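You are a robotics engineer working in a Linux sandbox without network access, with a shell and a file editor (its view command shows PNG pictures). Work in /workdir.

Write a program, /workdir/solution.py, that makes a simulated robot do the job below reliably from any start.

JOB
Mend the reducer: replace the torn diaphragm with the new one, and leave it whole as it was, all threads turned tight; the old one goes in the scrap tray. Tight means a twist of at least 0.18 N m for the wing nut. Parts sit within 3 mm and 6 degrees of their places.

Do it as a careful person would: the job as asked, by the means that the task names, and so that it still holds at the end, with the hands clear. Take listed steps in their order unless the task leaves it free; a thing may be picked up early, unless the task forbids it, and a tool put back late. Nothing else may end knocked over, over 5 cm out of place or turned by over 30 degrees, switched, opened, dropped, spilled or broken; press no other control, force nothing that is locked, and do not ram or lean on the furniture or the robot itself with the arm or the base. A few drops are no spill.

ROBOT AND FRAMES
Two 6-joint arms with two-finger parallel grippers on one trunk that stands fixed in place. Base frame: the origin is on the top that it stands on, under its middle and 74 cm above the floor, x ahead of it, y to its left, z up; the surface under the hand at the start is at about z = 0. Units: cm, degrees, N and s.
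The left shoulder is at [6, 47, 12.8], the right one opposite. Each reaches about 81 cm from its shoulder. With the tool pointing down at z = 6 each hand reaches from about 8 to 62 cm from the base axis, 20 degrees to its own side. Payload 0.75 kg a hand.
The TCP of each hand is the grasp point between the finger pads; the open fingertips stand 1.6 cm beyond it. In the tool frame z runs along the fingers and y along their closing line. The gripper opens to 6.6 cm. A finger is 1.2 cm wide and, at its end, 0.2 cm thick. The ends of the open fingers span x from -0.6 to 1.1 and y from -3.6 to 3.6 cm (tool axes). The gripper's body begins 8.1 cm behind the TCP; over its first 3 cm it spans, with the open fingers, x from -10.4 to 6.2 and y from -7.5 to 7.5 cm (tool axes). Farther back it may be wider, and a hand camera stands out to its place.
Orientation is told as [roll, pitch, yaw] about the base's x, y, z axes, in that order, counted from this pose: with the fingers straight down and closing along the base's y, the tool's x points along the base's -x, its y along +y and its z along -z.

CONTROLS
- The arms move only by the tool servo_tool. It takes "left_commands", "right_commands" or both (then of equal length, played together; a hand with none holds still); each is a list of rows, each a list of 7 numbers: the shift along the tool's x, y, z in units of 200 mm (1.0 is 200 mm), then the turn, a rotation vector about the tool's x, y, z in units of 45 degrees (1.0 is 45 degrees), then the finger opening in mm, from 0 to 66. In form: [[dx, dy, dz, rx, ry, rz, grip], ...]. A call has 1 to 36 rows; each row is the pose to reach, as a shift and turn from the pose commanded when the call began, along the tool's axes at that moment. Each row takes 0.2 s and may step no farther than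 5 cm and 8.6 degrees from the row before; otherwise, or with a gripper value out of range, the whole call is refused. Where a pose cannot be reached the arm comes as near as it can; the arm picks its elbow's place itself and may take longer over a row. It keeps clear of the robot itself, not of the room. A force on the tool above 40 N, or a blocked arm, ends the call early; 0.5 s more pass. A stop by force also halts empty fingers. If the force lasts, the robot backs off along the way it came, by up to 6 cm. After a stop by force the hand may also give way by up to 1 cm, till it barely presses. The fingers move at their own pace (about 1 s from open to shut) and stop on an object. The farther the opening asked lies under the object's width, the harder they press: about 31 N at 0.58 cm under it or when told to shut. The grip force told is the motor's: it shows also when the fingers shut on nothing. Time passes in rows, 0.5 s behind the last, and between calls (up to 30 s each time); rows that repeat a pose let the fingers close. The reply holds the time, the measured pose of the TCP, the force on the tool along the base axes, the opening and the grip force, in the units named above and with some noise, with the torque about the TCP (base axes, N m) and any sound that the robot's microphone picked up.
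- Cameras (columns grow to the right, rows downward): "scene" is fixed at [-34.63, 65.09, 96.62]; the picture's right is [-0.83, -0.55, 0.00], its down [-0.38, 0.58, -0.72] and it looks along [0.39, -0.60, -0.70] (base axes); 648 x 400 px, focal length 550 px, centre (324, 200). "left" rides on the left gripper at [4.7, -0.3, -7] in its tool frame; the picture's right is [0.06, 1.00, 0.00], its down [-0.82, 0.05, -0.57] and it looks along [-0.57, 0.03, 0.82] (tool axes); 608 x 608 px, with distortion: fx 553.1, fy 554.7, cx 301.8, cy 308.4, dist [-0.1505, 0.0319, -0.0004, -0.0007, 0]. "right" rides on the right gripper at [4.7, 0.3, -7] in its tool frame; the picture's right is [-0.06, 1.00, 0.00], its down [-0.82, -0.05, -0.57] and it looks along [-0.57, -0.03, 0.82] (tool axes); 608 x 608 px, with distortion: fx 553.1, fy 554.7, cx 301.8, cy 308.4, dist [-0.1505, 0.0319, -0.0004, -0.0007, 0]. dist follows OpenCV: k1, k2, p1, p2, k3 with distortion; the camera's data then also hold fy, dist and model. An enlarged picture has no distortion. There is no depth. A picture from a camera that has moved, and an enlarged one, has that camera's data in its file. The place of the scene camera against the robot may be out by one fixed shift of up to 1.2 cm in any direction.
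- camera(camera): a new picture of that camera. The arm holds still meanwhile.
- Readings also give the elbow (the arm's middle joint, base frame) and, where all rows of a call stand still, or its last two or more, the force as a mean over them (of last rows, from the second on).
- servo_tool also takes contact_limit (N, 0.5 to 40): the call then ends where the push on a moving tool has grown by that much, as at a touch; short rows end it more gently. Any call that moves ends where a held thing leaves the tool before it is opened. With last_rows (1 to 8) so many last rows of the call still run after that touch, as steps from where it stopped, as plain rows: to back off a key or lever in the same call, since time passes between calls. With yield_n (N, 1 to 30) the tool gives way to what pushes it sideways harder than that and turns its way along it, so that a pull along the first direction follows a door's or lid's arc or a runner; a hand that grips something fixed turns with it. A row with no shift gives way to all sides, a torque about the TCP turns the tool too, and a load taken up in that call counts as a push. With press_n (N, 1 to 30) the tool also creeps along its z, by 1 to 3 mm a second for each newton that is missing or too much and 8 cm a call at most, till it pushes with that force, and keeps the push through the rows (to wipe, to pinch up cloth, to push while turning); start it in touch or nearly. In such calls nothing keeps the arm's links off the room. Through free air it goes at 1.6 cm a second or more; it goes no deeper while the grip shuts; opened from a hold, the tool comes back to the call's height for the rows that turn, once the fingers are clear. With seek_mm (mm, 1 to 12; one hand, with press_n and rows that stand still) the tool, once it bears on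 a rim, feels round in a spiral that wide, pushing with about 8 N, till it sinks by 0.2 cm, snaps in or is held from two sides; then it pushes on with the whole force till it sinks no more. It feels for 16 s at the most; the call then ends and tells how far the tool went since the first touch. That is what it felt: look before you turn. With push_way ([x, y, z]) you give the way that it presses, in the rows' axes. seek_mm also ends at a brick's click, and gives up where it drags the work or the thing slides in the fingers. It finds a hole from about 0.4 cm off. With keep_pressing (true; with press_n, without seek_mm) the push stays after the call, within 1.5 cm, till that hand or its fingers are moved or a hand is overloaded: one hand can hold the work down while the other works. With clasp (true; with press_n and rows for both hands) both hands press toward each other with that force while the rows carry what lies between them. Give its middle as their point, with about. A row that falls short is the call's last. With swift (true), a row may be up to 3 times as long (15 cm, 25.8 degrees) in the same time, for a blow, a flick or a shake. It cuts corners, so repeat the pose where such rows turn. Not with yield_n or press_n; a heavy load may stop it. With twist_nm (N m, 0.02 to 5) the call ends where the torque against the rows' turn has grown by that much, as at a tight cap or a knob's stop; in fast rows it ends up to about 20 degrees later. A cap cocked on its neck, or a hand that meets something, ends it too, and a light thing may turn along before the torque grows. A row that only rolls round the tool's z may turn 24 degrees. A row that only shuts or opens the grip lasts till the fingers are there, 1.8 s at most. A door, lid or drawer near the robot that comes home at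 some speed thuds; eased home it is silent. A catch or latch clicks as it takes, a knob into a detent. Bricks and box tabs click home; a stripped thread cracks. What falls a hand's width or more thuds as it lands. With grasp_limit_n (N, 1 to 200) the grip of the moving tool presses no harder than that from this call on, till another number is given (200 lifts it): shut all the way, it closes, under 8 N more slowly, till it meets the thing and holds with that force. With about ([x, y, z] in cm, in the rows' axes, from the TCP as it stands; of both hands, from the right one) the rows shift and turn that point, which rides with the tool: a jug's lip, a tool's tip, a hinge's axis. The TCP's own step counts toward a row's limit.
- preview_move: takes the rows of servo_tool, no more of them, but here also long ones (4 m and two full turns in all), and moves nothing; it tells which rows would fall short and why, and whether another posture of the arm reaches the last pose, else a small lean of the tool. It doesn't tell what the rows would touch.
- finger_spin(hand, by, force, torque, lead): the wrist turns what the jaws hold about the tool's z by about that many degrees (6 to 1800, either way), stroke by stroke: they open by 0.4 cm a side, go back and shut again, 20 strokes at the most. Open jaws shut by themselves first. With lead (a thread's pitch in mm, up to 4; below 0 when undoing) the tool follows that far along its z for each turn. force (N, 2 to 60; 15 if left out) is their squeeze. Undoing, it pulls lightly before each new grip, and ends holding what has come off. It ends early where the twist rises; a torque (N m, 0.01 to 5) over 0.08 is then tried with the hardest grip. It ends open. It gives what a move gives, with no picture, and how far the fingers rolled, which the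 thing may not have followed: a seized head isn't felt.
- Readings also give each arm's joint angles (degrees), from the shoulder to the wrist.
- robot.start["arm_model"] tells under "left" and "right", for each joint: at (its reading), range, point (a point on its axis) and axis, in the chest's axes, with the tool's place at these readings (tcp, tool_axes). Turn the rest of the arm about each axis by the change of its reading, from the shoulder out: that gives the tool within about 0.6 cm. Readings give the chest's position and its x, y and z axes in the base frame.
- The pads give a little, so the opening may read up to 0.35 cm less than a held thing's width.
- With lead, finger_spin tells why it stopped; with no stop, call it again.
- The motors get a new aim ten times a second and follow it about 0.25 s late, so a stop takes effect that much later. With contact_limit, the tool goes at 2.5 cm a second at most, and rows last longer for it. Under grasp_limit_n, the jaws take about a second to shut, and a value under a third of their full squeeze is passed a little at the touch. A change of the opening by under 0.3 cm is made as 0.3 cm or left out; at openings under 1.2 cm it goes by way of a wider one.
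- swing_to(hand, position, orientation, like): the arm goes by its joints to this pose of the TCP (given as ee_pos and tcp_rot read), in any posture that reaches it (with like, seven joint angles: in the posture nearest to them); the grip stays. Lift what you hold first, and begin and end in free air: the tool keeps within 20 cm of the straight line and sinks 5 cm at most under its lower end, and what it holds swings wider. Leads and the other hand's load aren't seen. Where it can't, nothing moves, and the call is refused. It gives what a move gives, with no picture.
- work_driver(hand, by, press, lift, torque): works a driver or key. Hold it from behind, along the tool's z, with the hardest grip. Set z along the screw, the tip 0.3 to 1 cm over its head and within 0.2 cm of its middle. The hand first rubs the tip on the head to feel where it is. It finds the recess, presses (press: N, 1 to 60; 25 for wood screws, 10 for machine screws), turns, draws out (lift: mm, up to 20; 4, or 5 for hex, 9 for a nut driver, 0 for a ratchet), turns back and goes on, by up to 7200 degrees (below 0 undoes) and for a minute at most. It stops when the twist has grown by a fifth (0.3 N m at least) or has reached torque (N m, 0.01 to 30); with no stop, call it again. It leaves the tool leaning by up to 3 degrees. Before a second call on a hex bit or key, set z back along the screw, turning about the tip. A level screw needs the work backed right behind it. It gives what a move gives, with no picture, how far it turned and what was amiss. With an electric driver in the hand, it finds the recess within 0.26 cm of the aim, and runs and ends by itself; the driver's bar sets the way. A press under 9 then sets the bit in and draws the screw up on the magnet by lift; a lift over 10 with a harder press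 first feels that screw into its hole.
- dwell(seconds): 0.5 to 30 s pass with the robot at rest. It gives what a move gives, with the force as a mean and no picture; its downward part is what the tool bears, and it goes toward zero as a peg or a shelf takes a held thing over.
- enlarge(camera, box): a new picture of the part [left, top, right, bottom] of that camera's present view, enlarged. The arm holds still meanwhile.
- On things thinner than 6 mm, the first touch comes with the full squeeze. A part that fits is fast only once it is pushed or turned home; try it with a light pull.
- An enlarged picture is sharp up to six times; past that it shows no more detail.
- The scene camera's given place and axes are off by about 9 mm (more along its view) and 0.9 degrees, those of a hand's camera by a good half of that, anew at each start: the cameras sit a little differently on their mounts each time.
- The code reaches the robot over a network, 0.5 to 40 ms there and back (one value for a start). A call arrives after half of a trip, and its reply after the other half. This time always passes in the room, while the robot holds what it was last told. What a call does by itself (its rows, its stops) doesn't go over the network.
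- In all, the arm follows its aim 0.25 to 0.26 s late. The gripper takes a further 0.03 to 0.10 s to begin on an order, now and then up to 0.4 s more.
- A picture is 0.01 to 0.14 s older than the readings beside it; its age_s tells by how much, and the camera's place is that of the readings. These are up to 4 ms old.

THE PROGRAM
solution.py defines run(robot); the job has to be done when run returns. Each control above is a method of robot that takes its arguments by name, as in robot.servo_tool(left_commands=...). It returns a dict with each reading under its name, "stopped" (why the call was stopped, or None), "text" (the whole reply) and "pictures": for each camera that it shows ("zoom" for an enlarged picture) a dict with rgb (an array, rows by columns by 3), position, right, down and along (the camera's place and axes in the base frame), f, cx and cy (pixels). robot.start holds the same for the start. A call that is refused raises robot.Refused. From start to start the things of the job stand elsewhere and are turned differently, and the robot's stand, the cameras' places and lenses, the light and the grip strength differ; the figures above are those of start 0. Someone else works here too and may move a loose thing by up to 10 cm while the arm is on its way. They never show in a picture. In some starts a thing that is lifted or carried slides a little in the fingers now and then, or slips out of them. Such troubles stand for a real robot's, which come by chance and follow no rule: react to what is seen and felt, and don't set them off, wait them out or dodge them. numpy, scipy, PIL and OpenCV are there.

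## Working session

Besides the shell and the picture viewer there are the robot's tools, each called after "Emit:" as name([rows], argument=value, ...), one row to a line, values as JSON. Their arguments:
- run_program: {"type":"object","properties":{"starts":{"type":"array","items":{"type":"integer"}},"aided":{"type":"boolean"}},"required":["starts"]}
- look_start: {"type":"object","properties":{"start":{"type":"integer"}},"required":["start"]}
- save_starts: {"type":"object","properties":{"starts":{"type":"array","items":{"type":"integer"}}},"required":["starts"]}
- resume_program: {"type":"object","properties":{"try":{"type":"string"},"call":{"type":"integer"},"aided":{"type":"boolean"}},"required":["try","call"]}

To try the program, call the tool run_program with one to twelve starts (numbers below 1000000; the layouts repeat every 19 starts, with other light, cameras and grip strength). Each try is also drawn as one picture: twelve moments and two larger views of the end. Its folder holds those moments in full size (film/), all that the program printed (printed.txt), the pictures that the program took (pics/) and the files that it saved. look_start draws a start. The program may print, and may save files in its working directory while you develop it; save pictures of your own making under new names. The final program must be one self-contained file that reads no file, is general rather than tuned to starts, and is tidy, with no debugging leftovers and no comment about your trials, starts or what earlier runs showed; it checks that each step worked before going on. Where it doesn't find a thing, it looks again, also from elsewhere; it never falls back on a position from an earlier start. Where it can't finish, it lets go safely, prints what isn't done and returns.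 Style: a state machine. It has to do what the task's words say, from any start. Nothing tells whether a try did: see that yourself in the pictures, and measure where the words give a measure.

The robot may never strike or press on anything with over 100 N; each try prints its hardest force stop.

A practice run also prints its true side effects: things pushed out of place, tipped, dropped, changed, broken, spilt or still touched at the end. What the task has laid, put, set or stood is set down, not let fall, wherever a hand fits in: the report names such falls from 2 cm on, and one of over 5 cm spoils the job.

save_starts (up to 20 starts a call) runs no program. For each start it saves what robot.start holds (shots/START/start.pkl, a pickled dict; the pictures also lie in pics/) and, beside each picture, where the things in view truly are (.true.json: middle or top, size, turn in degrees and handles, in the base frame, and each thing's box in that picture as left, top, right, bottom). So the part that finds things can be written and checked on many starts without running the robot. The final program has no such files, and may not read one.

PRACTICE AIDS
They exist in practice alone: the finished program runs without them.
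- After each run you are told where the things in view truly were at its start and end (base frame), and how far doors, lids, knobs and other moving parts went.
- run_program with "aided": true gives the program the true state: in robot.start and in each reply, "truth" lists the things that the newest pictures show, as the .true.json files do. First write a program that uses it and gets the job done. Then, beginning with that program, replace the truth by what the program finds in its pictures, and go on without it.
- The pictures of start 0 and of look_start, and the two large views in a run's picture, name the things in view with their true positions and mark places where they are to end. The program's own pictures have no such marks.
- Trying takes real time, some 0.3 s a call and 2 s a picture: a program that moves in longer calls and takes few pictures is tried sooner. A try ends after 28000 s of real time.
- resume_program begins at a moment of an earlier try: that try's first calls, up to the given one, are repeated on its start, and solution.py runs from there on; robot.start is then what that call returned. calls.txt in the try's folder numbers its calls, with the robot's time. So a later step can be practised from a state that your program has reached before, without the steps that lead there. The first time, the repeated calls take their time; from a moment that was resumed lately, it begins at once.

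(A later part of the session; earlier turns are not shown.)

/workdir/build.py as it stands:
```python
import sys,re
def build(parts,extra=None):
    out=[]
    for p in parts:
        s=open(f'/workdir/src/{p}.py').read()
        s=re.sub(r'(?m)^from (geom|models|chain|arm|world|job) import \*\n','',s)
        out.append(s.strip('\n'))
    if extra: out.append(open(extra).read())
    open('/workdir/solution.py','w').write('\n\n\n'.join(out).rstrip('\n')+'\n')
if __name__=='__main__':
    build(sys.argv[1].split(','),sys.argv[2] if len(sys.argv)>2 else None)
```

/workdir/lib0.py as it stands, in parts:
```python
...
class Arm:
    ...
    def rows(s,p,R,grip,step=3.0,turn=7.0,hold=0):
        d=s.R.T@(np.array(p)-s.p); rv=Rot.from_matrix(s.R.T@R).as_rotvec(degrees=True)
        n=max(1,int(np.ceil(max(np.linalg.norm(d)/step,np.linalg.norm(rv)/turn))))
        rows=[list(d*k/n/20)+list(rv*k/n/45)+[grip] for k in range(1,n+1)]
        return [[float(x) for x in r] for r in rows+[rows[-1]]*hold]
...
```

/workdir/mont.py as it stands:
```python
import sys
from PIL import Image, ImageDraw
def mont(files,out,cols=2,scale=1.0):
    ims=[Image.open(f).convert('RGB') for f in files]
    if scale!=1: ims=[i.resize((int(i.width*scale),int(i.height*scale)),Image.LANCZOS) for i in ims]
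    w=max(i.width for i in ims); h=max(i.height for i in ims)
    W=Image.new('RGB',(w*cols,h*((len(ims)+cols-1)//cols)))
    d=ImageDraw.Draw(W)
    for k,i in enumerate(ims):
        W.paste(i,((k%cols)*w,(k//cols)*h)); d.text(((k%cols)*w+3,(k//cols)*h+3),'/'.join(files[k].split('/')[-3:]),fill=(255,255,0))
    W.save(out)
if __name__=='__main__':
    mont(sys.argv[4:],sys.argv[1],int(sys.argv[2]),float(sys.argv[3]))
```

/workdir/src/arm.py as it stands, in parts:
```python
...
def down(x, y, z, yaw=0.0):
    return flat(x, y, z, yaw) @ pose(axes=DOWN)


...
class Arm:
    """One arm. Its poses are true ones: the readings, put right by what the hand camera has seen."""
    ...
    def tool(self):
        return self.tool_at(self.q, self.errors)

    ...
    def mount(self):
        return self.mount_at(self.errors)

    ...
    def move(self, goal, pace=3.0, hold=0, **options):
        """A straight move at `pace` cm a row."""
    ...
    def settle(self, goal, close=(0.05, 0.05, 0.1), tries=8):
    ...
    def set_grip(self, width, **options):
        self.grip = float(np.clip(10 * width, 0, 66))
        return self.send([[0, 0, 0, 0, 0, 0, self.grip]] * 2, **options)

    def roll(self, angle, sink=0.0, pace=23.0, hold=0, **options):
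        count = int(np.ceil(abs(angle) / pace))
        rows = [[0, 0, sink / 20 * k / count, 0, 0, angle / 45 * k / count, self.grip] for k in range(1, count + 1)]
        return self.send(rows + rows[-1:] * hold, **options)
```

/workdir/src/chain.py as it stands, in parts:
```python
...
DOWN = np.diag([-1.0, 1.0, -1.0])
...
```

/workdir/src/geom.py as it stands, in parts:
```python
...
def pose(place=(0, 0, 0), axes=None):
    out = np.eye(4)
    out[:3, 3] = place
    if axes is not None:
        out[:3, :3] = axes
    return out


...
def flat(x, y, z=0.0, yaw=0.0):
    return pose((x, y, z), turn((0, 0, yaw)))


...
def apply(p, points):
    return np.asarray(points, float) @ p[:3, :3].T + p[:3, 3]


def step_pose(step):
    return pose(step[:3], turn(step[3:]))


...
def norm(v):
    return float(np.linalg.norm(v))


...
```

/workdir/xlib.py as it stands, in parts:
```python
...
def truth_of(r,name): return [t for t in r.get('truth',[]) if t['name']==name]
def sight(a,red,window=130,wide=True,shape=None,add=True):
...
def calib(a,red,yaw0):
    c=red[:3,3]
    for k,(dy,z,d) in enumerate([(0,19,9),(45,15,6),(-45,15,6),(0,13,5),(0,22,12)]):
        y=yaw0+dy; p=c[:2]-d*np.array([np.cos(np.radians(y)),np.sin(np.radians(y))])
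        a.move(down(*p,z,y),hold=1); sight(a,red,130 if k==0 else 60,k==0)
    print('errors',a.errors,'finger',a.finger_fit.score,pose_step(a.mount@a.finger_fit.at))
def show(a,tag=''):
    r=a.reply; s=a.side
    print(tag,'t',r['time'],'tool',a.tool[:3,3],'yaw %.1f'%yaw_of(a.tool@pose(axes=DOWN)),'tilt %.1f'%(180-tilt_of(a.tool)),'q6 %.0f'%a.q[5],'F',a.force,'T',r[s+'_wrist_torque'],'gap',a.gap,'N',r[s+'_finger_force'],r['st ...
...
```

Emit:
run_program(starts=[0], aided=true)

```text
start 0: the program ran to its end; ended at 82 s after 71 calls; force stops 1, the hardest at 40 N; side effects: none; picture: runs/012_start0/film.png
truly, at the start (base frame, cm): new diaphragm middle [22.4, 20.3, 1.1], turned 78.0 degrees; reducer cover middle [14.5, 4.0, 7.1], turned -90.0 degrees; wing nut middle [14.5, 10.6, 6.5], turned -90.0 degrees; wing nut middle [14.5, -2.6, 6.5], turned -90.0 degrees; scrap top [14.5, -27.0, 0.4], turned -90.0 degrees; leaflet middle [43.0, -0.9, 13.3], turned -89.0 degrees; scrap tray middle [14.5, -27.0, 1.4], turned -90.0 degrees
truly, at the end (base frame, cm): new diaphragm middle [22.4, 20.3, 1.1], turned 78.0 degrees; reducer cover middle [14.4, 4.0, 7.1], turned -90.0 degrees; wing nut middle [14.5, 10.6, 6.6], turned -72.0 degrees; wing nut middle [14.5, -2.6, 6.4], turned -90.0 degrees; scrap top [14.5, -27.0, 0.4], turned -90.0 degrees; leaflet middle [43.0, -0.9, 13.3], turned -89.0 degrees; scrap tray middle [14.5, -27.0, 1.4], turned -90.0 degrees
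 32.5 tool [14.51 10.58  7.32] yaw -70.5 tilt 0.2 q6 5 F [-0.4  1.6  6.3] T [-0.01, -0.03, -0.09] gap 1.22 N 31.2 None
[('wing nut', [14.5, 10.6, 6.5], -90.0, 0), ('wing nut', [14.5, -2.6, 6.5], -90.0, 0)]
r2 t 33.4 tool [14.49 10.61  7.32] yaw -61.0 tilt 0.3 q6 15 F [ 1.7 -0.4  7.5] T [0.09, -0.05, -0.17] gap 1.2 N 30.8 None
[('wing nut', [14.5, 10.6, 6.5], -84.0, 0), ('wing nut', [14.5, -2.6, 6.5], -90.0, 0)]
r3 t 34.3 tool [14.49 10.62  7.32] yaw -50.6 tilt 0.2 q6 25 F [0.7 1.  9.2] T [0.19, 0.06, -0.08] gap 1.2 N 31.4 None
[('wing nut', [14.5, 10.6, 6.5], -74.0, 0), ('wing nut', [14.5, -2.6, 6.5], -90.0, 0)]
r4 t 35.3 tool [14.49 10.62  7.33] yaw -40.5 tilt 0.3 q6 35 F [-0.1 -0.2  8.9] T [0.12, 0.03, -0.05] gap 1.2 N 31.0 None
[('wing nut', [14.5, 10.6, 6.5], -64.0, 0), ('wing nut', [14.5, -2.6, 6.5], -90.0, 0)]
r5 t 36.2 tool [14.49 10.61  7.33] yaw -30.2 tilt 0.3 q6 45 F [-0.2  3.1  7.1] T [-0.19, 0.07, -0.02] gap 1.2 N 30.9 None
[('wing nut', [14.5, 10.6, 6.5], -53.0, 0), ('wing nut', [14.5, -2.6, 6.4], -90.0, 0)]
r t 38.0 tool [14.5  10.6   7.36] yaw 89.5 tilt 0.3 q6 165 F [ 0.7 -1.   9.9] T [0.12, 0.14, 0.0] gap 1.2 N 31.1 None
[('wing nut', [14.5, 10.6, 6.5], 67.0, 0), ('wing nut', [14.5, -2.6, 6.4], -90.0, 0)]
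s0 t 45.2 tool [17.75 10.86  7.46] yaw 101.0 tilt 3.1 q6 175 F [-0.5 -0.2 -1.6] T [-0.05, -0.03, -0.06] gap 0.0 N 24.7 None
[('wing nut', [14.5, 10.6, 6.5], 73.0, 0), ('wing nut', [14.5, -2.6, 6.4], -90.0, 0)]
s1 t 52.5 tool [17.77 10.98  7.48] yaw 101.0 tilt 3.1 q6 175 F [-0.1  1.6 -1.6] T [-0.2, -0.04, -0.01] gap 0.0 N 15.5 None
[('wing nut', [14.5, 10.6, 6.5], 112.0, 0), ('wing nut', [14.5, -2.6, 6.4], -90.0, 0)]
s2 t 59.9 tool [17.7  10.82  7.59] yaw 100.7 tilt 3.1 q6 175 F [-0.2  1.6 -0.9] T [-0.2, -0.07, -0.05] gap 0.0 N 21.1 None
[('wing nut', [14.5, 10.6, 6.5], 123.0, 0), ('wing nut', [14.5, -2.6, 6.4], -90.0, 0)]
s3 t 67.0 tool [17.76 10.89  7.66] yaw 100.7 tilt 3.1 q6 174 F [-0.3 -1.2  0.5] T [0.06, -0.01, -0.03] gap 0.0 N 16.2 None
[('wing nut', [14.5, 10.6, 6.5], -167.0, 0), ('wing nut', [14.5, -2.6, 6.4], -90.0, 0)]
s4 t 74.5 tool [17.69 10.86  7.78] yaw 101.3 tilt 3.1 q6 175 F [ 0.5 -1.2  0.7] T [0.08, 0.01, -0.03] gap 0.0 N 16.8 None
[('wing nut', [14.5, 10.6, 6.5], -97.0, 0), ('wing nut', [14.5, -2.6, 6.4], -90.0, 0)]
s5 t 81.8 tool [17.76 10.89  7.77] yaw 101.0 tilt 3.2 q6 175 F [ 0.9 -0.3  0.3] T [-0.06, 0.05, 0.01] gap 0.0 N 21.8 None
[('wing nut', [14.5, 10.6, 6.6], -72.0, 0), ('wing nut', [14.5, -2.6, 6.4], -90.0, 0)]
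```

```bash
cd /workdir && head -20 runs/012_start0/printed.txt; cat runs/012_start0/calls.txt | cut -c1-150 | sed -n 22,52p; ls runs/012_start0/pics/*left.png | wc -l;  python3 mont.py tmp/m.png 3 0.8 $(ls runs/012_start0/pics/*left.png | sed -n '8p;9p;12p;15p;16p;17p')
```

```text
left sight 0.6 809 [ 0.47 -0.32  0.04 -0.26 -1.85 -2.  ]
left sight 0.59 935 [ 0.13  0.04 -0.03  0.36 -0.34  0.02]
left sight 0.6 916 [-0.04 -0.12  0.07 -0.34 -0.1  -0.04]
left sight 0.6 923 [-0.03 -0.04 -0.   -0.01  0.1   0.03]
left sight 0.61 720 [-0.03  0.04  0.08 -0.11  0.08 -0.03]
errors [-0.42 -0.18  0.17  1.56  0.19  1.38  0.14  0.03  0.07  0.09 -0.3  -0.22  0.82 -0.07 -0.15] finger 0.8030711527773036 [ 0.    0.01 -0.    0.25 -0.95  0.25]
left sight 0.62 990 [-0.03 -0.04 -0.07 -0.1  -0.1  -0.06]
5
above t 26.6 tool [14.51 10.49  8.91] yaw -90.0 tilt 0.5 q6 -14 F [-1.3  6.6 -0.1] T [-0.03, 0.02, 0.03] gap 4.2 N 0.1 None
1
at t 28.9 tool [14.46 10.54  7.47] yaw -90.0 tilt 0.0 q6 -14 F [-0.3 -1.5  3.6] T [0.19, 0.07, -0.01] gap 4.2 N 0.0 None
shut t 30.6 tool [14.5  10.59  7.33] yaw -90.0 tilt 0.2 q6 -14 F [ 0.31 -0.16  4.71] T [0.31, -0.03, -0.01] gap 1.28 N 31.1 None
[('wing nut', [14.5, 10.6, 6.5], -90.0, 0), ('wing nut', [14.5, -2.6, 6.5], -90.0, 0)]
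r0 t 31.6 tool [14.51 10.57  7.33] yaw -80.6 tilt 0.1 q6 -5 F [0.5 0.2 5.3] T [0.14, -0.06, -0.06] gap 1.26 N 30.6 None
[('wing nut', [14.5, 10.6, 6.5], -90.0, 0), ('wing nut', [14.5, -2.6, 6.5], -90.0, 0)]
r1 t 32.5 tool [14.51 10.58  7.32] yaw -70.5 tilt 0.2 q6 5 F [-0.4  1.6  6.3] T [-0.01, -0.03, -0.09] gap 1.22 N 31.2 None
[('wing nut', [14.5, 10.6, 6.5], -90.0, 0), ('wing nut', [14.5, -2.6, 6.5], -90.0, 0)]
r2 t 33.4 tool [14.49 10.61  7.32] yaw -61.0 tilt 0.3 q6 15 F [ 1.7 -0.4  7.5] T [0.09, -0.05, -0.17] gap 1.2 N 30.8 None
[('wing nut', [14.5, 10.6, 6.5], -84.0, 0), ('wing nut', [14.5, -2.6, 6.5], -90.0, 0)]
r3 t 34.3 tool [14.49 10.62  7.32] yaw -50.6 tilt 0.2 q6 25 F [0.7 1.  9.2] T [0.19, 0.06, -0.08] gap 1.2 N 31.4 None
22 26.6 s servo_tool
23 28.0 s servo_tool
24 28.9 s servo_tool
25 28.9 s camera
26 30.6 s servo_tool
27 30.6 s camera
28 31.6 s servo_tool
29 31.6 s camera
30 32.5 s servo_tool
31 32.5 s camera
32 33.4 s servo_tool
33 33.4 s camera
34 34.3 s servo_tool
35 34.3 s camera
36 35.3 s servo_tool
37 35.3 s camera
38 36.2 s servo_tool
39 36.2 s camera
40 38.0 s servo_tool
41 38.0 s camera
42 39.4 s servo_tool
43 41.6 s servo_tool
44 43.1 s servo_tool
45 45.2 s servo_tool
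46 45.2 s camera
47 46.7 s servo_tool
48 48.8 s servo_tool
49 50.4 s servo_tool
50 52.5 s servo_tool
51 52.5 s camera
52 54.0 s servo_tool
22
```

View /workdir/tmp/m.png

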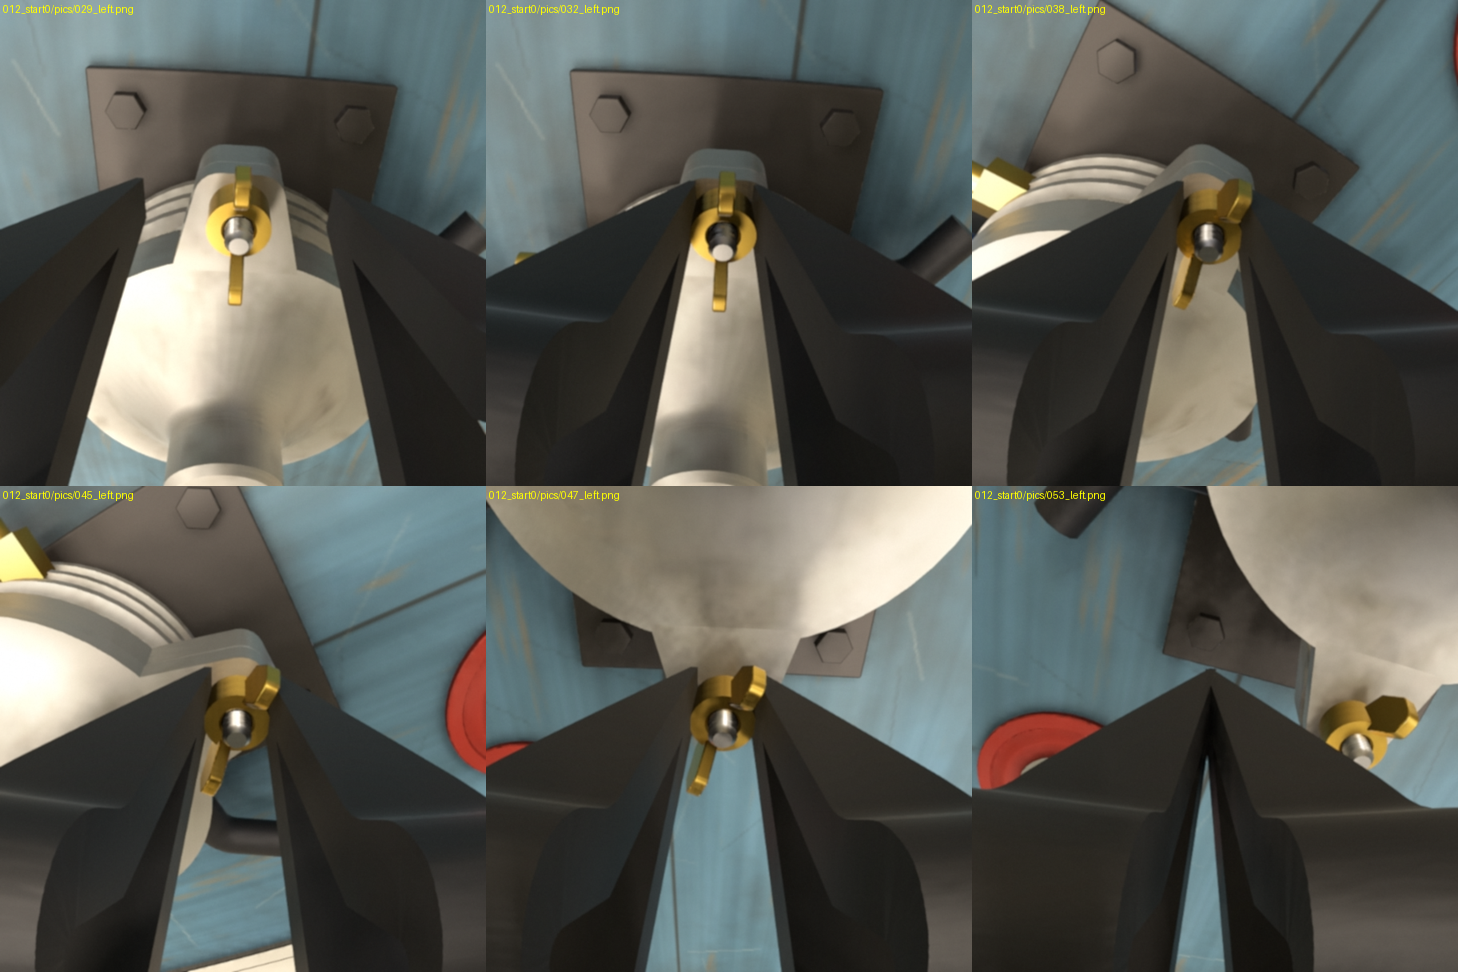

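```bash
cd /workdir && cat > e2.py <<'EOF'
def nut_truth(robot,c):
    r=robot.camera(camera='left'); t=min(truth_of(r,'wing nut'),key=lambda t:norm(np.subtract(t['centre'][:2],c)))
    return t
def run(robot):
    c=truth_of(robot.start,'reducer cover')[0]['centre']; red=flat(c[0],c[1])
    a=Arm(robot,'left'); b=Arm(robot,'right')
    b.move(down(18,-25,28))
    a.move(down(20,25,28))
    calib(a,red,-70)
    a.move(down(c[0],c[1]+6.6,13,-90)); a.move(down(c[0],c[1]+6.6,11,-90),hold=1)
    v,f=sight(a,red,40,False)
    here=a.tool@a.mount@f.at; p=apply(here,(0,6.6,0))
    a.set_grip(3.7)
    G=down(p[0],p[1],p[2]+6.5+1.7,-90)
    a.move(pose((0,0,1.5))@G,hold=1); print(a.settle(pose((0,0,1.5))@G,(.1,.1,.3))); show(a,'above')
    a.move(G,pace=0.5,hold=1); print(a.settle(G,(.08,.08,.1))); show(a,'at')
    a.roll(90); a.roll(-90); 
    for k in range(34):
        a.set_grip(1.3); a.roll(-180); T=a.reply['left_wrist_torque'][2]; g=a.gap
        t=nut_truth(robot,p[:2]); print(k,a.tool[:3,3],a.force,T,g,a.reply['stopped'],t['centre'],t['foot_top_z'],t['yaw'],t['tilt'])
        if t['tilt']>1 or t['foot_top_z'][0]>7.05: break
        a.set_grip(3.7); a.roll(180)
        if a.reply['stopped']: print(a.reply['stopped']); break
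        G=down(p[0],p[1],p[2]+max(6.5,t['foot_top_z'][0]+0.4)+1.7,-90)
        n=a.settle(G,(.12,.12,.15),3)
        if n: print('settled',n)
EOF
cat xlib.py e2.py > tmp/x.py; python3 build.py geom,models,chain,arm tmp/x.py
```

```text
(no output)
```

Emit:
run_program(starts=[0], aided=true)

```text
start 0: the program ran to its end; ended at 341 s after 254 calls; force stops 0; side effects: none; picture: runs/013_start0/film.png
truly, at the start (base frame, cm): new diaphragm middle [22.4, 20.3, 1.1], turned 78.0 degrees; reducer cover middle [14.5, 4.0, 7.1], turned -90.0 degrees; wing nut middle [14.5, 10.6, 6.5], turned -90.0 degrees; wing nut middle [14.5, -2.6, 6.5], turned -90.0 degrees; scrap top [14.5, -27.0, 0.4], turned -90.0 degrees; leaflet middle [43.0, -0.9, 13.3], turned -89.0 degrees; scrap tray middle [14.5, -27.0, 1.4], turned -90.0 degrees
truly, at the end (base frame, cm): new diaphragm middle [22.4, 20.3, 1.1], turned 78.0 degrees; reducer cover middle [14.5, 4.0, 7.1], turned -90.0 degrees; wing nut middle [14.5, 10.6, 7.1], turned -114.0 degrees; wing nut middle [14.5, -2.6, 6.5], turned -90.0 degrees; scrap top [14.5, -27.0, 0.4], turned -90.0 degrees; scrap tray middle [14.5, -27.0, 1.4], turned -90.0 degrees; leaflet middle [43.0, -0.9, 13.3], turned -89.0 degrees
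0.08 1.34 None [14.5, 10.6, 6.9] [6.1, 7.8] -120.0 0
settled 1
10 [14.5  10.64  8.28] [ 0.8 -5.   0.8] -0.05 1.22 None [14.5, 10.6, 7.0] [6.1, 7.8] 63.0 0
11 [14.5  10.7   8.43] [ 0.3 -4.4  3.7] -0.04 1.2 None [14.5, 10.6, 7.0] [6.2, 7.9] -117.0 0
settled 2
12 [14.51 10.61  8.25] [-2.2  4.4  6.7] -0.02 1.2 None [14.5, 10.6, 7.1] [6.2, 7.9] 69.0 0
settled 1
13 [14.52 10.56  8.15] [ 0.   3.8 -0.2] 0.01 1.32 None [14.5, 10.6, 7.1] [6.2, 7.9] -115.0 0
settled 3
14 [14.5  10.42  8.47] [-0.6  0.5  0.3] -0.03 1.32 None [14.5, 10.6, 7.1] [6.2, 7.9] 65.0 0
settled 1
15 [14.5  10.64  8.24] [ 0.2 -0.2  3.3] 0.03 1.32 None [14.5, 10.6, 7.1] [6.2, 7.9] -117.0 0
settled 2
16 [14.47 10.52  8.18] [0.7 1.1 2.2] 0.01 1.32 None [14.5, 10.6, 7.1] [6.2, 7.9] 63.0 0
settled 2
17 [14.54 10.52  8.51] [-0.1  0.3 -3.6] 0.03 1.34 None [14.5, 10.6, 7.1] [6.2, 7.9] -115.0 0
settled 2
18 [14.45 10.45  8.33] [0.7 4.1 0.6] 0.01 1.26 None [14.5, 10.6, 7.1] [6.2, 7.9] 66.0 0
settled 1
19 [14.5  10.37  8.26] [  0.7 -10.   -2.7] 0.03 1.2 None [14.5, 10.6, 7.2] [6.4, 8.1] -112.0 1
settled 2
20 [14.47 10.52  8.4 ] [ 0.2  3.3 -3.8] -0.01 1.32 None [14.5, 10.6, 7.1] [6.2, 7.9] 65.0 0
settled 3
21 [14.48 10.5   8.29] [ 1.2 -1.9 -2.8] 0.0 1.26 None [14.5, 10.6, 7.1] [6.2, 7.9] -101.0 1
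settled 2
22 [14.48 10.54  8.3 ] [ 0.3  0.5 -0.3] -0.01 1.32 None [14.5, 10.6, 7.1] [6.3, 8.0] 72.0 0
settled 1
23 [14.54 10.51  8.52] [ 0.2 -2.2 -1.3] 0.0 1.32 None [14.5, 10.6, 7.1] [6.2, 7.9] -108.0 0
settled 3
24 [14.52 10.59  7.94] [-0.1 -2.   3.5] 0.05 1.34 None [14.5, 10.6, 7.1] [6.2, 7.9] 61.0 0
settled 2
25 [14.59 10.54  8.3 ] [ 0.8 -0.2 -3.9] 0.0 1.34 None [14.5, 10.6, 7.1] [6.2, 7.9] -113.0 0
settled 3
26 [14.52 10.7   8.12] [-0.6  0.   5.7] 0.04 1.22 None [14.5, 10.6, 7.1] [6.2, 7.9] 74.0 0
settled 3
27 [14.51 10.49  8.5 ] [-0.3 -0.1 -2. ] -0.05 1.2 None [14.5, 10.6, 7.1] [6.2, 7.9] -107.0 0
settled 1
28 [14.46 10.61  8.02] [ 1.8 -0.2  1.9] 0.03 1.36 None [14.5, 10.6, 7.1] [6.2, 7.9] 75.0 0
settled 1
29 [14.54 10.53  8.34] [-0.3 -2.1 -3.1] 0.01 1.28 None [14.5, 10.6, 7.1] [6.2, 7.9] -112.0 0
settled 2
30 [14.5  10.51  8.31] [ 0.3  0.  -4.3] -0.02 1.28 None [14.5, 10.6, 7.1] [6.2, 7.9] 67.0 0
settled 2
31 [14.51 10.63  8.15] [-1.3  2.7  1.4] -0.03 1.3 None [14.5, 10.6, 7.1] [6.2, 7.9] -113.0 0
settled 2
32 [14.52 10.38  8.5 ] [-1.3  0.  -3.1] -0.02 1.32 None [14.5, 10.6, 7.1] [6.2, 7.9] 71.0 0
settled 3
33 [14.53 10.51  8.24] [-1.2  5.2 -0.7] 0.02 1.32 None [14.5, 10.6, 7.1] [6.2, 7.9] -114.0 0
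settled 1
```

```bash
cd /workdir && head -32 runs/013_start0/printed.txt; cat runs/013_start0/calls.txt | cut -c1-150 | sed -n 95,112p; python3 mont.py tmp/m.png 3 0.8 $(ls runs/013_start0/pics/*left.png | sed -n '8p;12p;18p;22p;27p;29p')
```

```text
left sight 0.6 818 [ 0.47 -0.36  0.07 -0.34 -1.9  -2.03]
left sight 0.6 938 [ 0.14  0.06 -0.05  0.45 -0.28  0.01]
left sight 0.6 926 [-0.06 -0.07  0.04 -0.18 -0.05  0.  ]
left sight 0.61 921 [-0.02  0.01 -0.02  0.07  0.08  0.02]
left sight 0.61 717 [-0.01  0.06  0.   -0.08  0.08 -0.04]
errors [-0.36 -0.08 -0.01  1.57  0.25  1.46  0.17  0.1   0.05  0.09 -0.3  -0.22  0.82 -0.07 -0.15] finger 0.8017460446709185 [ 0.    0.01 -0.    0.24 -0.94  0.25]
left sight 0.62 996 [-0.03 -0.04 -0.02 -0.16 -0.02  0.01]
1
above t 22.8 tool [14.5  10.65  9.53] yaw -89.8 tilt 0.2 q6 -14 F [ 0.9 -2.6  1.5] T [0.25, 0.02, 0.03] gap 3.7 N 0.0 None
2
at t 25.9 tool [14.48 10.57  8.08] yaw -90.0 tilt 0.2 q6 -14 F [-2.2  6.7 -1. ] T [-0.09, 0.01, 0.08] gap 3.7 N 0.0 None
0 [14.73 10.74  8.26] [-0.5  7.6 12.1] -0.11 1.12 None [14.5, 10.6, 6.5] [5.6, 7.3] 77.0 0
settled 3
1 [14.51 10.53  8.18] [-0.8 -1.2 -3.9] -0.02 1.2 None [14.5, 10.6, 6.5] [5.7, 7.4] -113.0 0
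settled 1
2 [14.49 10.66  8.13] [ 1.1 -1.9  3. ] -0.03 1.38 None [14.5, 10.6, 6.6] [5.7, 7.4] 57.0 0
settled 1
3 [14.48 10.65  8.  ] [-0.5  0.9  1.5] -0.08 1.34 None [14.5, 10.6, 6.6] [5.8, 7.5] -122.0 0
settled 2
4 [14.5  10.65  8.21] [-1.  -2.   6.8] -0.05 1.2 None [14.5, 10.6, 6.7] [5.8, 7.5] 64.0 0
5 [14.49 10.6   8.28] [0.  1.4 4.2] -0.03 1.2 None [14.5, 10.6, 6.7] [5.9, 7.6] -116.0 0
settled 2
6 [14.48 10.61  8.18] [2.8 1.4 6.1] -0.06 1.2 None [14.5, 10.6, 6.8] [5.9, 7.6] 64.0 0
settled 1
7 [14.49 10.54  8.36] [-2.6  7.4  2.4] -0.11 1.2 None [14.5, 10.6, 6.8] [6.0, 7.7] -115.0 0
settled 3
8 [14.5  10.6   8.15] [-2.8  8.8  0.6] 0.0 1.2 None [14.5, 10.6, 6.9] [6.0, 7.7] 65.0 0
settled 2
9 [14.5  10.63  8.18] [ 1.3 -6.4 -0.2] -0.08 1.34 None [14.5, 10.6, 6.9] [6.1, 7.8] -120.0 0
settled 1
10 [14.5  10.64  8.28] [ 0.8 -5.   0.8] -0.05 1.22 None [14.5, 10.6, 7.0] [6.1, 7.8] 63.0 0
11 [14.5  10.7   8.43] [ 0.3 -4.4  3.7] -0.04 1.2 None [14.5, 10.6, 7.0] [6.2, 7.9] -117.0 0
95 126.9 s servo_tool
96 129.0 s servo_tool
97 129.0 s camera
98 130.3 s servo_tool
99 132.4 s servo_tool
100 133.3 s servo_tool
101 134.3 s servo_tool
102 140.0 s servo_tool
103 142.1 s servo_tool
104 142.1 s camera
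105 143.4 s servo_tool
106 145.5 s servo_tool
107 146.5 s servo_tool
108 147.8 s servo_tool
109 149.9 s servo_tool
110 149.9 s camera
111 151.2 s servo_tool
112 153.3 s servo_tool
```

View /workdir/tmp/m.png

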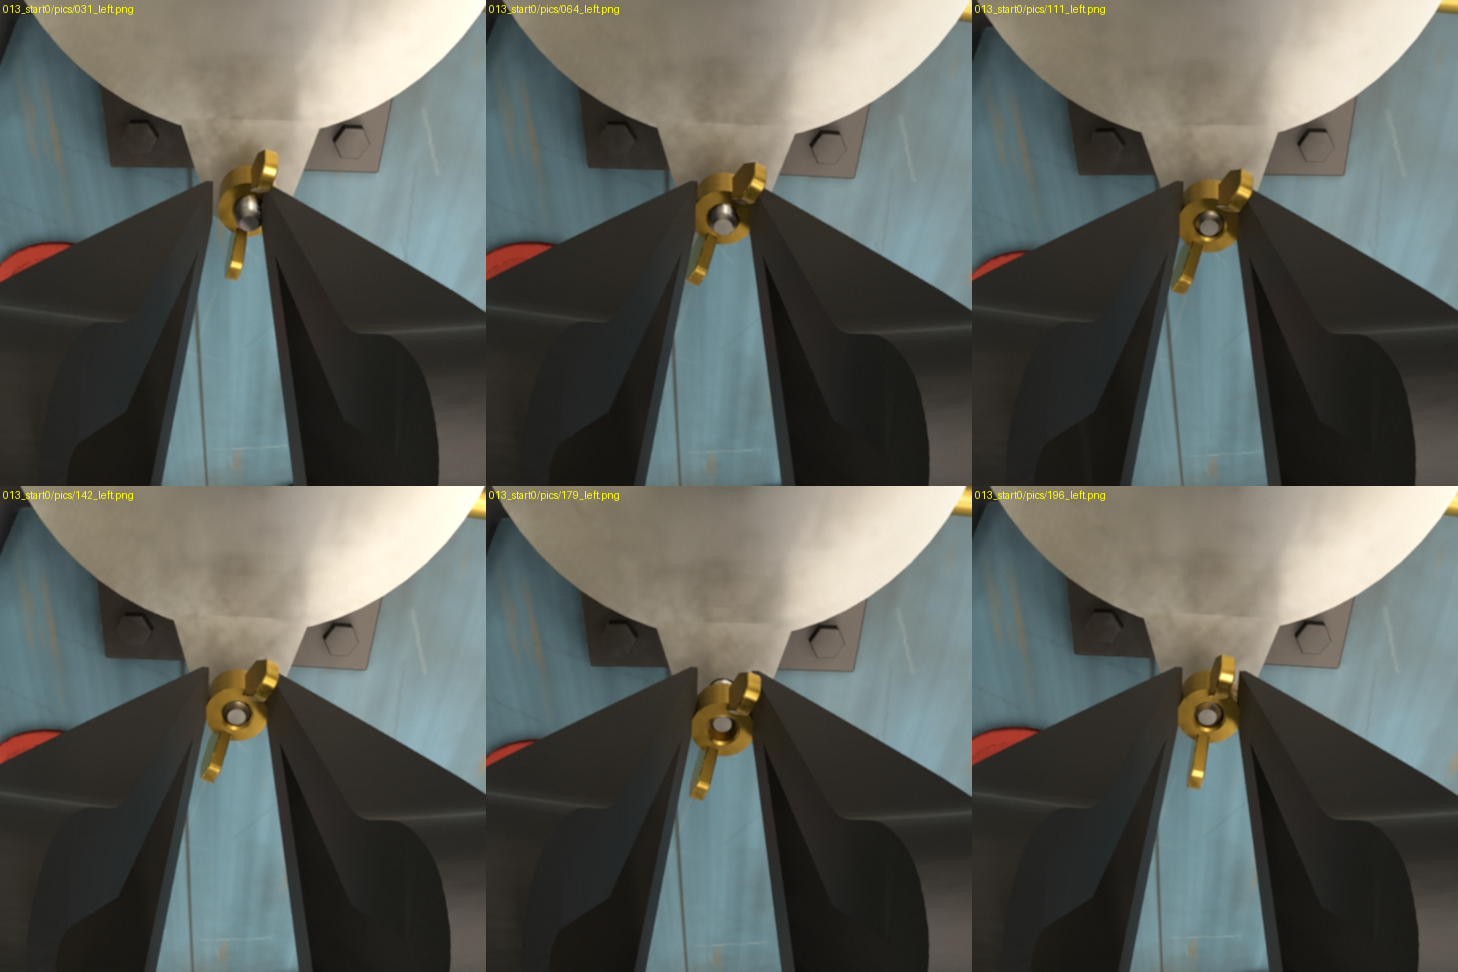

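```bash
cd /workdir && python3 - <<'EOF'
import json
for s in range(19):
    T={t['name']:t for t in json.load(open(f'shots/{s}/pics/000_scene.true.json'))['things']}
    p=json.load(open(f'shots/{s}/pics/000_scene.json'))
    g=lambda n:(T[n]['centre'][:2],T[n]['yaw']) if n in T else None
    print(s,g('reducer cover'),g('new diaphragm'),g('leaflet'),g('scrap tray'),[round(x) for x in p['position']],round(p['f']))
EOF
python3 mont.py tmp/m.png 2 1.1 runs/013_start0/film/05*.png runs/013_start0/film/01*.png shots/12/pics/000_scene.png shots/5/pics/000_scene.png
```

```text
0 ([14.5, 4.0], -90.0) ([22.4, 20.3], 78.0) ([43.0, -0.9], -89.0) ([14.5, -27.0], -90.0) [-35, 65, 97] 550
1 ([14.5, 4.0], -90.0) ([17.6, 33.5], 1.0) ([41.0, 5.3], -71.0) ([14.5, -27.0], -90.0) [-47, 48, 114] 550
2 ([19.5, 9.0], -90.0) ([11.2, 28.2], -34.0) ([51.9, 8.1], -95.0) ([19.5, -22.0], -90.0) [-26, 61, 113] 550
3 ([19.5, 4.0], -90.0) ([14.4, 30.1], -72.0) ([46.3, -5.3], -110.0) ([19.5, -27.0], -90.0) [-6, 52, 88] 458
4 ([29.5, 9.0], -90.0) ([11.9, 25.6], -103.0) ([51.6, 3.3], -99.0) ([29.5, -22.0], -90.0) [-9, 43, 87] 460
5 ([24.5, -6.0], -90.0) ([23.4, 15.8], -150.0) ([52.2, -2.9], -76.0) ([24.5, -37.0], -90.0) [-29, 32, 66] 506
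6 ([14.5, 9.0], -90.0) ([15.1, 29.3], -70.0) ([35.1, 20.7], -90.0) ([14.5, -22.0], -90.0) [-30, -68, 68] 526
7 ([14.5, 4.0], -90.0) ([15.2, 23.0], 162.0) ([46.3, 9.2], -96.0) ([14.5, -27.0], -90.0) [-23, -56, 71] 505
8 ([19.5, -1.0], -90.0) ([25.6, 22.1], 0.0) ([45.0, -0.7], -92.0) ([19.5, -32.0], -90.0) [-27, -60, 74] 550
9 ([19.5, 4.0], -90.0) ([7.4, 22.7], 133.0) ([38.3, -5.7], -91.0) ([19.5, -27.0], -90.0) [-21, -43, 88] 550
10 ([24.5, 4.0], -90.0) ([6.6, 29.2], -64.0) ([50.2, 12.3], -85.0) ([24.5, -27.0], -90.0) [-38, 54, 65] 470
11 ([14.5, 4.0], -90.0) ([24.8, 20.5], 86.0) ([46.7, 5.8], -84.0) ([14.5, -27.0], -90.0) [-17, -41, 82] 426
12 ([14.5, 14.0], -90.0) ([13.7, 29.5], 57.0) ([40.1, 3.9], -79.0) ([14.5, -17.0], -90.0) [-36, 52, 71] 545
13 ([14.5, 14.0], -90.0) ([27.4, 20.2], -111.0) None ([14.5, -17.0], -90.0) [-54, -87, 87] 550
14 ([14.5, 4.0], -90.0) ([16.0, 19.6], -42.0) ([36.6, 13.5], -87.0) ([14.5, -27.0], -90.0) [-35, 41, 66] 550
15 ([29.5, 9.0], -90.0) ([13.1, 19.7], -45.0) ([54.6, 16.1], -88.0) ([29.5, -22.0], -90.0) [-21, 42, 85] 550
16 ([14.5, 4.0], -90.0) ([10.2, 29.4], -5.0) ([37.9, 0.5], -95.0) ([14.5, -27.0], -90.0) [-21, 69, 110] 550
17 ([14.5, 4.0], -90.0) ([7.3, 24.4], -42.0) ([38.1, 14.8], -80.0) ([14.5, -27.0], -90.0) [-35, 50, 65] 474
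18 ([19.5, 9.0], -90.0) ([15.0, 24.3], 11.0) ([44.5, 7.0], -87.0) ([19.5, -22.0], -90.0) [-54, 69, 83] 550
```

View /workdir/tmp/m.png

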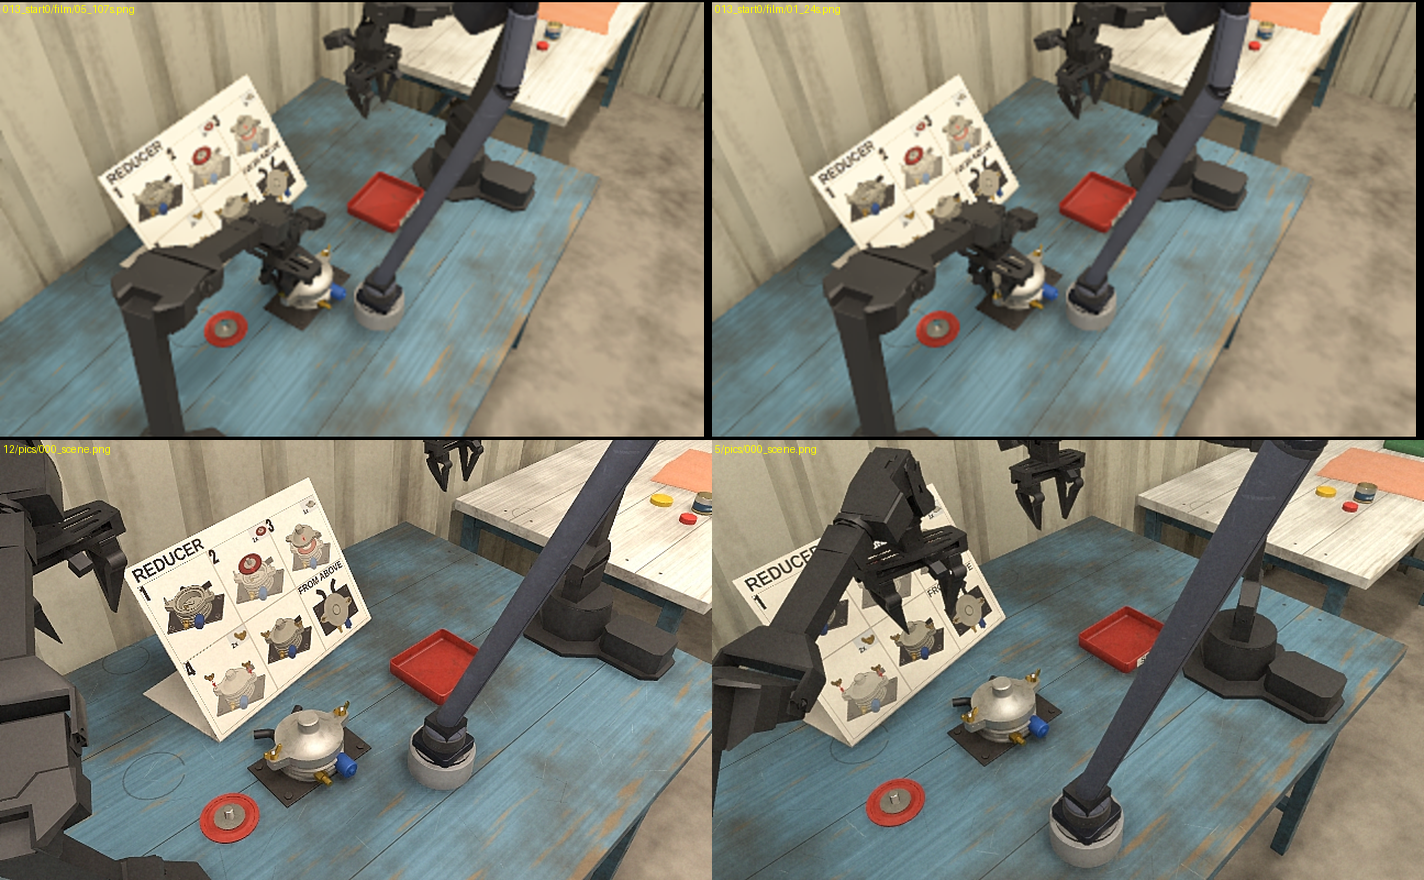

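```bash
cd /workdir && cat > e1.py <<'EOF'
def run(robot):
    rng=np.random.default_rng(1); log=[]
    for side,s in (('left',1),('right',-1)):
        a=Arm(robot,side); C=[pose(a.tool[:3,3],DOWN)]
        send=a.send
        def spy(rows,**o):
            r=send(rows,**o); x=np.array(rows[-1]); C[0]=C[0]@step_pose(np.r_[x[:3]*20,x[3:6]*45])
            log.append((side,C[0].copy(),a.q.copy(),{k:v for k,v in r.items() if k.startswith(side) or k=='time'})); return r
        a.send=spy
        for c in ((16,28*s,26),(17,28*s,9),(15,0,15)):
            a.move(down(*c))
            for k in range(22):
                G=down(*(np.array(c)+rng.normal(size=3)*0.6),rng.normal()*3); a.move(G,hold=2)
                if k%4==3: a.send([[0,0,0,0,0,0,66.]]*6)
        a.move(down(16,28*s,26))
    pickle.dump(log,open('log.pkl','wb'))
EOF
cat xlib.py e1.py > tmp/x.py; python3 build.py geom,models,chain,arm tmp/x.py
```

```text
(no output)
```

Emit:
run_program(starts=[0,12,3])

```text
start 0: the program ran to its end; ended at 219 s after 170 calls; force stops 0; side effects: none; picture: runs/014_start0/film.png
truly, at the start (base frame, cm): new diaphragm middle [22.4, 20.3, 1.1], turned 78.0 degrees; reducer cover middle [14.5, 4.0, 7.1], turned -90.0 degrees; wing nut middle [14.5, 10.6, 6.5], turned -90.0 degrees; wing nut middle [14.5, -2.6, 6.5], turned -90.0 degrees; scrap top [14.5, -27.0, 0.4], turned -90.0 degrees; leaflet middle [43.0, -0.9, 13.3], turned -89.0 degrees; scrap tray middle [14.5, -27.0, 1.4], turned -90.0 degrees
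truly, at the end (base frame, cm): new diaphragm middle [22.4, 20.3, 1.1], turned 78.0 degrees; reducer cover middle [14.5, 4.0, 7.1], turned -90.0 degrees; wing nut middle [14.5, 10.6, 6.5], turned -90.0 degrees; wing nut middle [14.5, -2.6, 6.5], turned -90.0 degrees; scrap top [14.5, -27.0, 0.4], turned -90.0 degrees; scrap tray middle [14.5, -27.0, 1.4], turned -90.0 degrees; leaflet middle [43.0, -0.9, 13.3], turned -89.0 degrees

start 12: the program ran to its end; ended at 217 s after 170 calls; force stops 6, the hardest at 60 N; side effects: none; picture: runs/014_start12/film.png
truly, at the start (base frame, cm): new diaphragm middle [13.7, 29.5, 1.1], turned 57.0 degrees; reducer cover middle [14.5, 14.0, 7.1], turned -90.0 degrees; wing nut middle [14.5, 20.6, 6.5], turned -90.0 degrees; wing nut middle [14.5, 7.4, 6.5], turned -90.0 degrees; scrap top [14.5, -17.0, 0.4], turned -90.0 degrees; scrap tray middle [14.5, -17.0, 1.4], turned -90.0 degrees; leaflet middle [40.1, 3.9, 13.3], turned -79.0 degrees
truly, at the end (base frame, cm): new diaphragm middle [13.7, 29.5, 1.1], turned 57.0 degrees; reducer cover middle [14.5, 14.0, 7.1], turned -90.0 degrees; wing nut middle [14.5, 20.6, 6.5], turned -90.0 degrees; wing nut middle [14.5, 7.4, 6.5], turned -90.0 degrees; scrap top [14.5, -17.0, 0.4], turned -90.0 degrees; scrap tray middle [14.5, -17.0, 1.4], turned -90.0 degrees; leaflet middle [40.1, 3.9, 13.3], turned -79.0 degrees

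start 3: the program ran to its end; ended at 220 s after 170 calls; force stops 0; side effects: none; picture: runs/014_start3/film.png
truly, at the start (base frame, cm): new diaphragm middle [14.4, 30.1, 1.1], turned -72.0 degrees; reducer cover middle [19.5, 4.0, 7.1], turned -90.0 degrees; wing nut middle [19.5, 10.6, 6.5], turned -90.0 degrees; wing nut middle [19.5, -2.6, 6.5], turned -90.0 degrees; scrap top [19.5, -27.0, 0.4], turned -90.0 degrees; leaflet middle [46.3, -5.3, 13.3], turned -110.0 degrees; scrap tray middle [19.5, -27.0, 1.4], turned -90.0 degrees; white spirit bottle middle [57.0, 63.0, 12.2], turned -100.0 degrees
truly, at the end (base frame, cm): new diaphragm middle [14.4, 30.1, 1.1], turned -72.0 degrees; reducer cover middle [19.5, 4.0, 7.1], turned -90.0 degrees; wing nut middle [19.5, 10.6, 6.5], turned -90.0 degrees; wing nut middle [19.5, -2.6, 6.5], turned -90.0 degrees; scrap top [19.5, -27.0, 0.4], turned -90.0 degrees; scrap tray middle [19.5, -27.0, 1.4], turned -90.0 degrees; leaflet middle [46.3, -5.3, 13.3], turned -110.0 degrees
```

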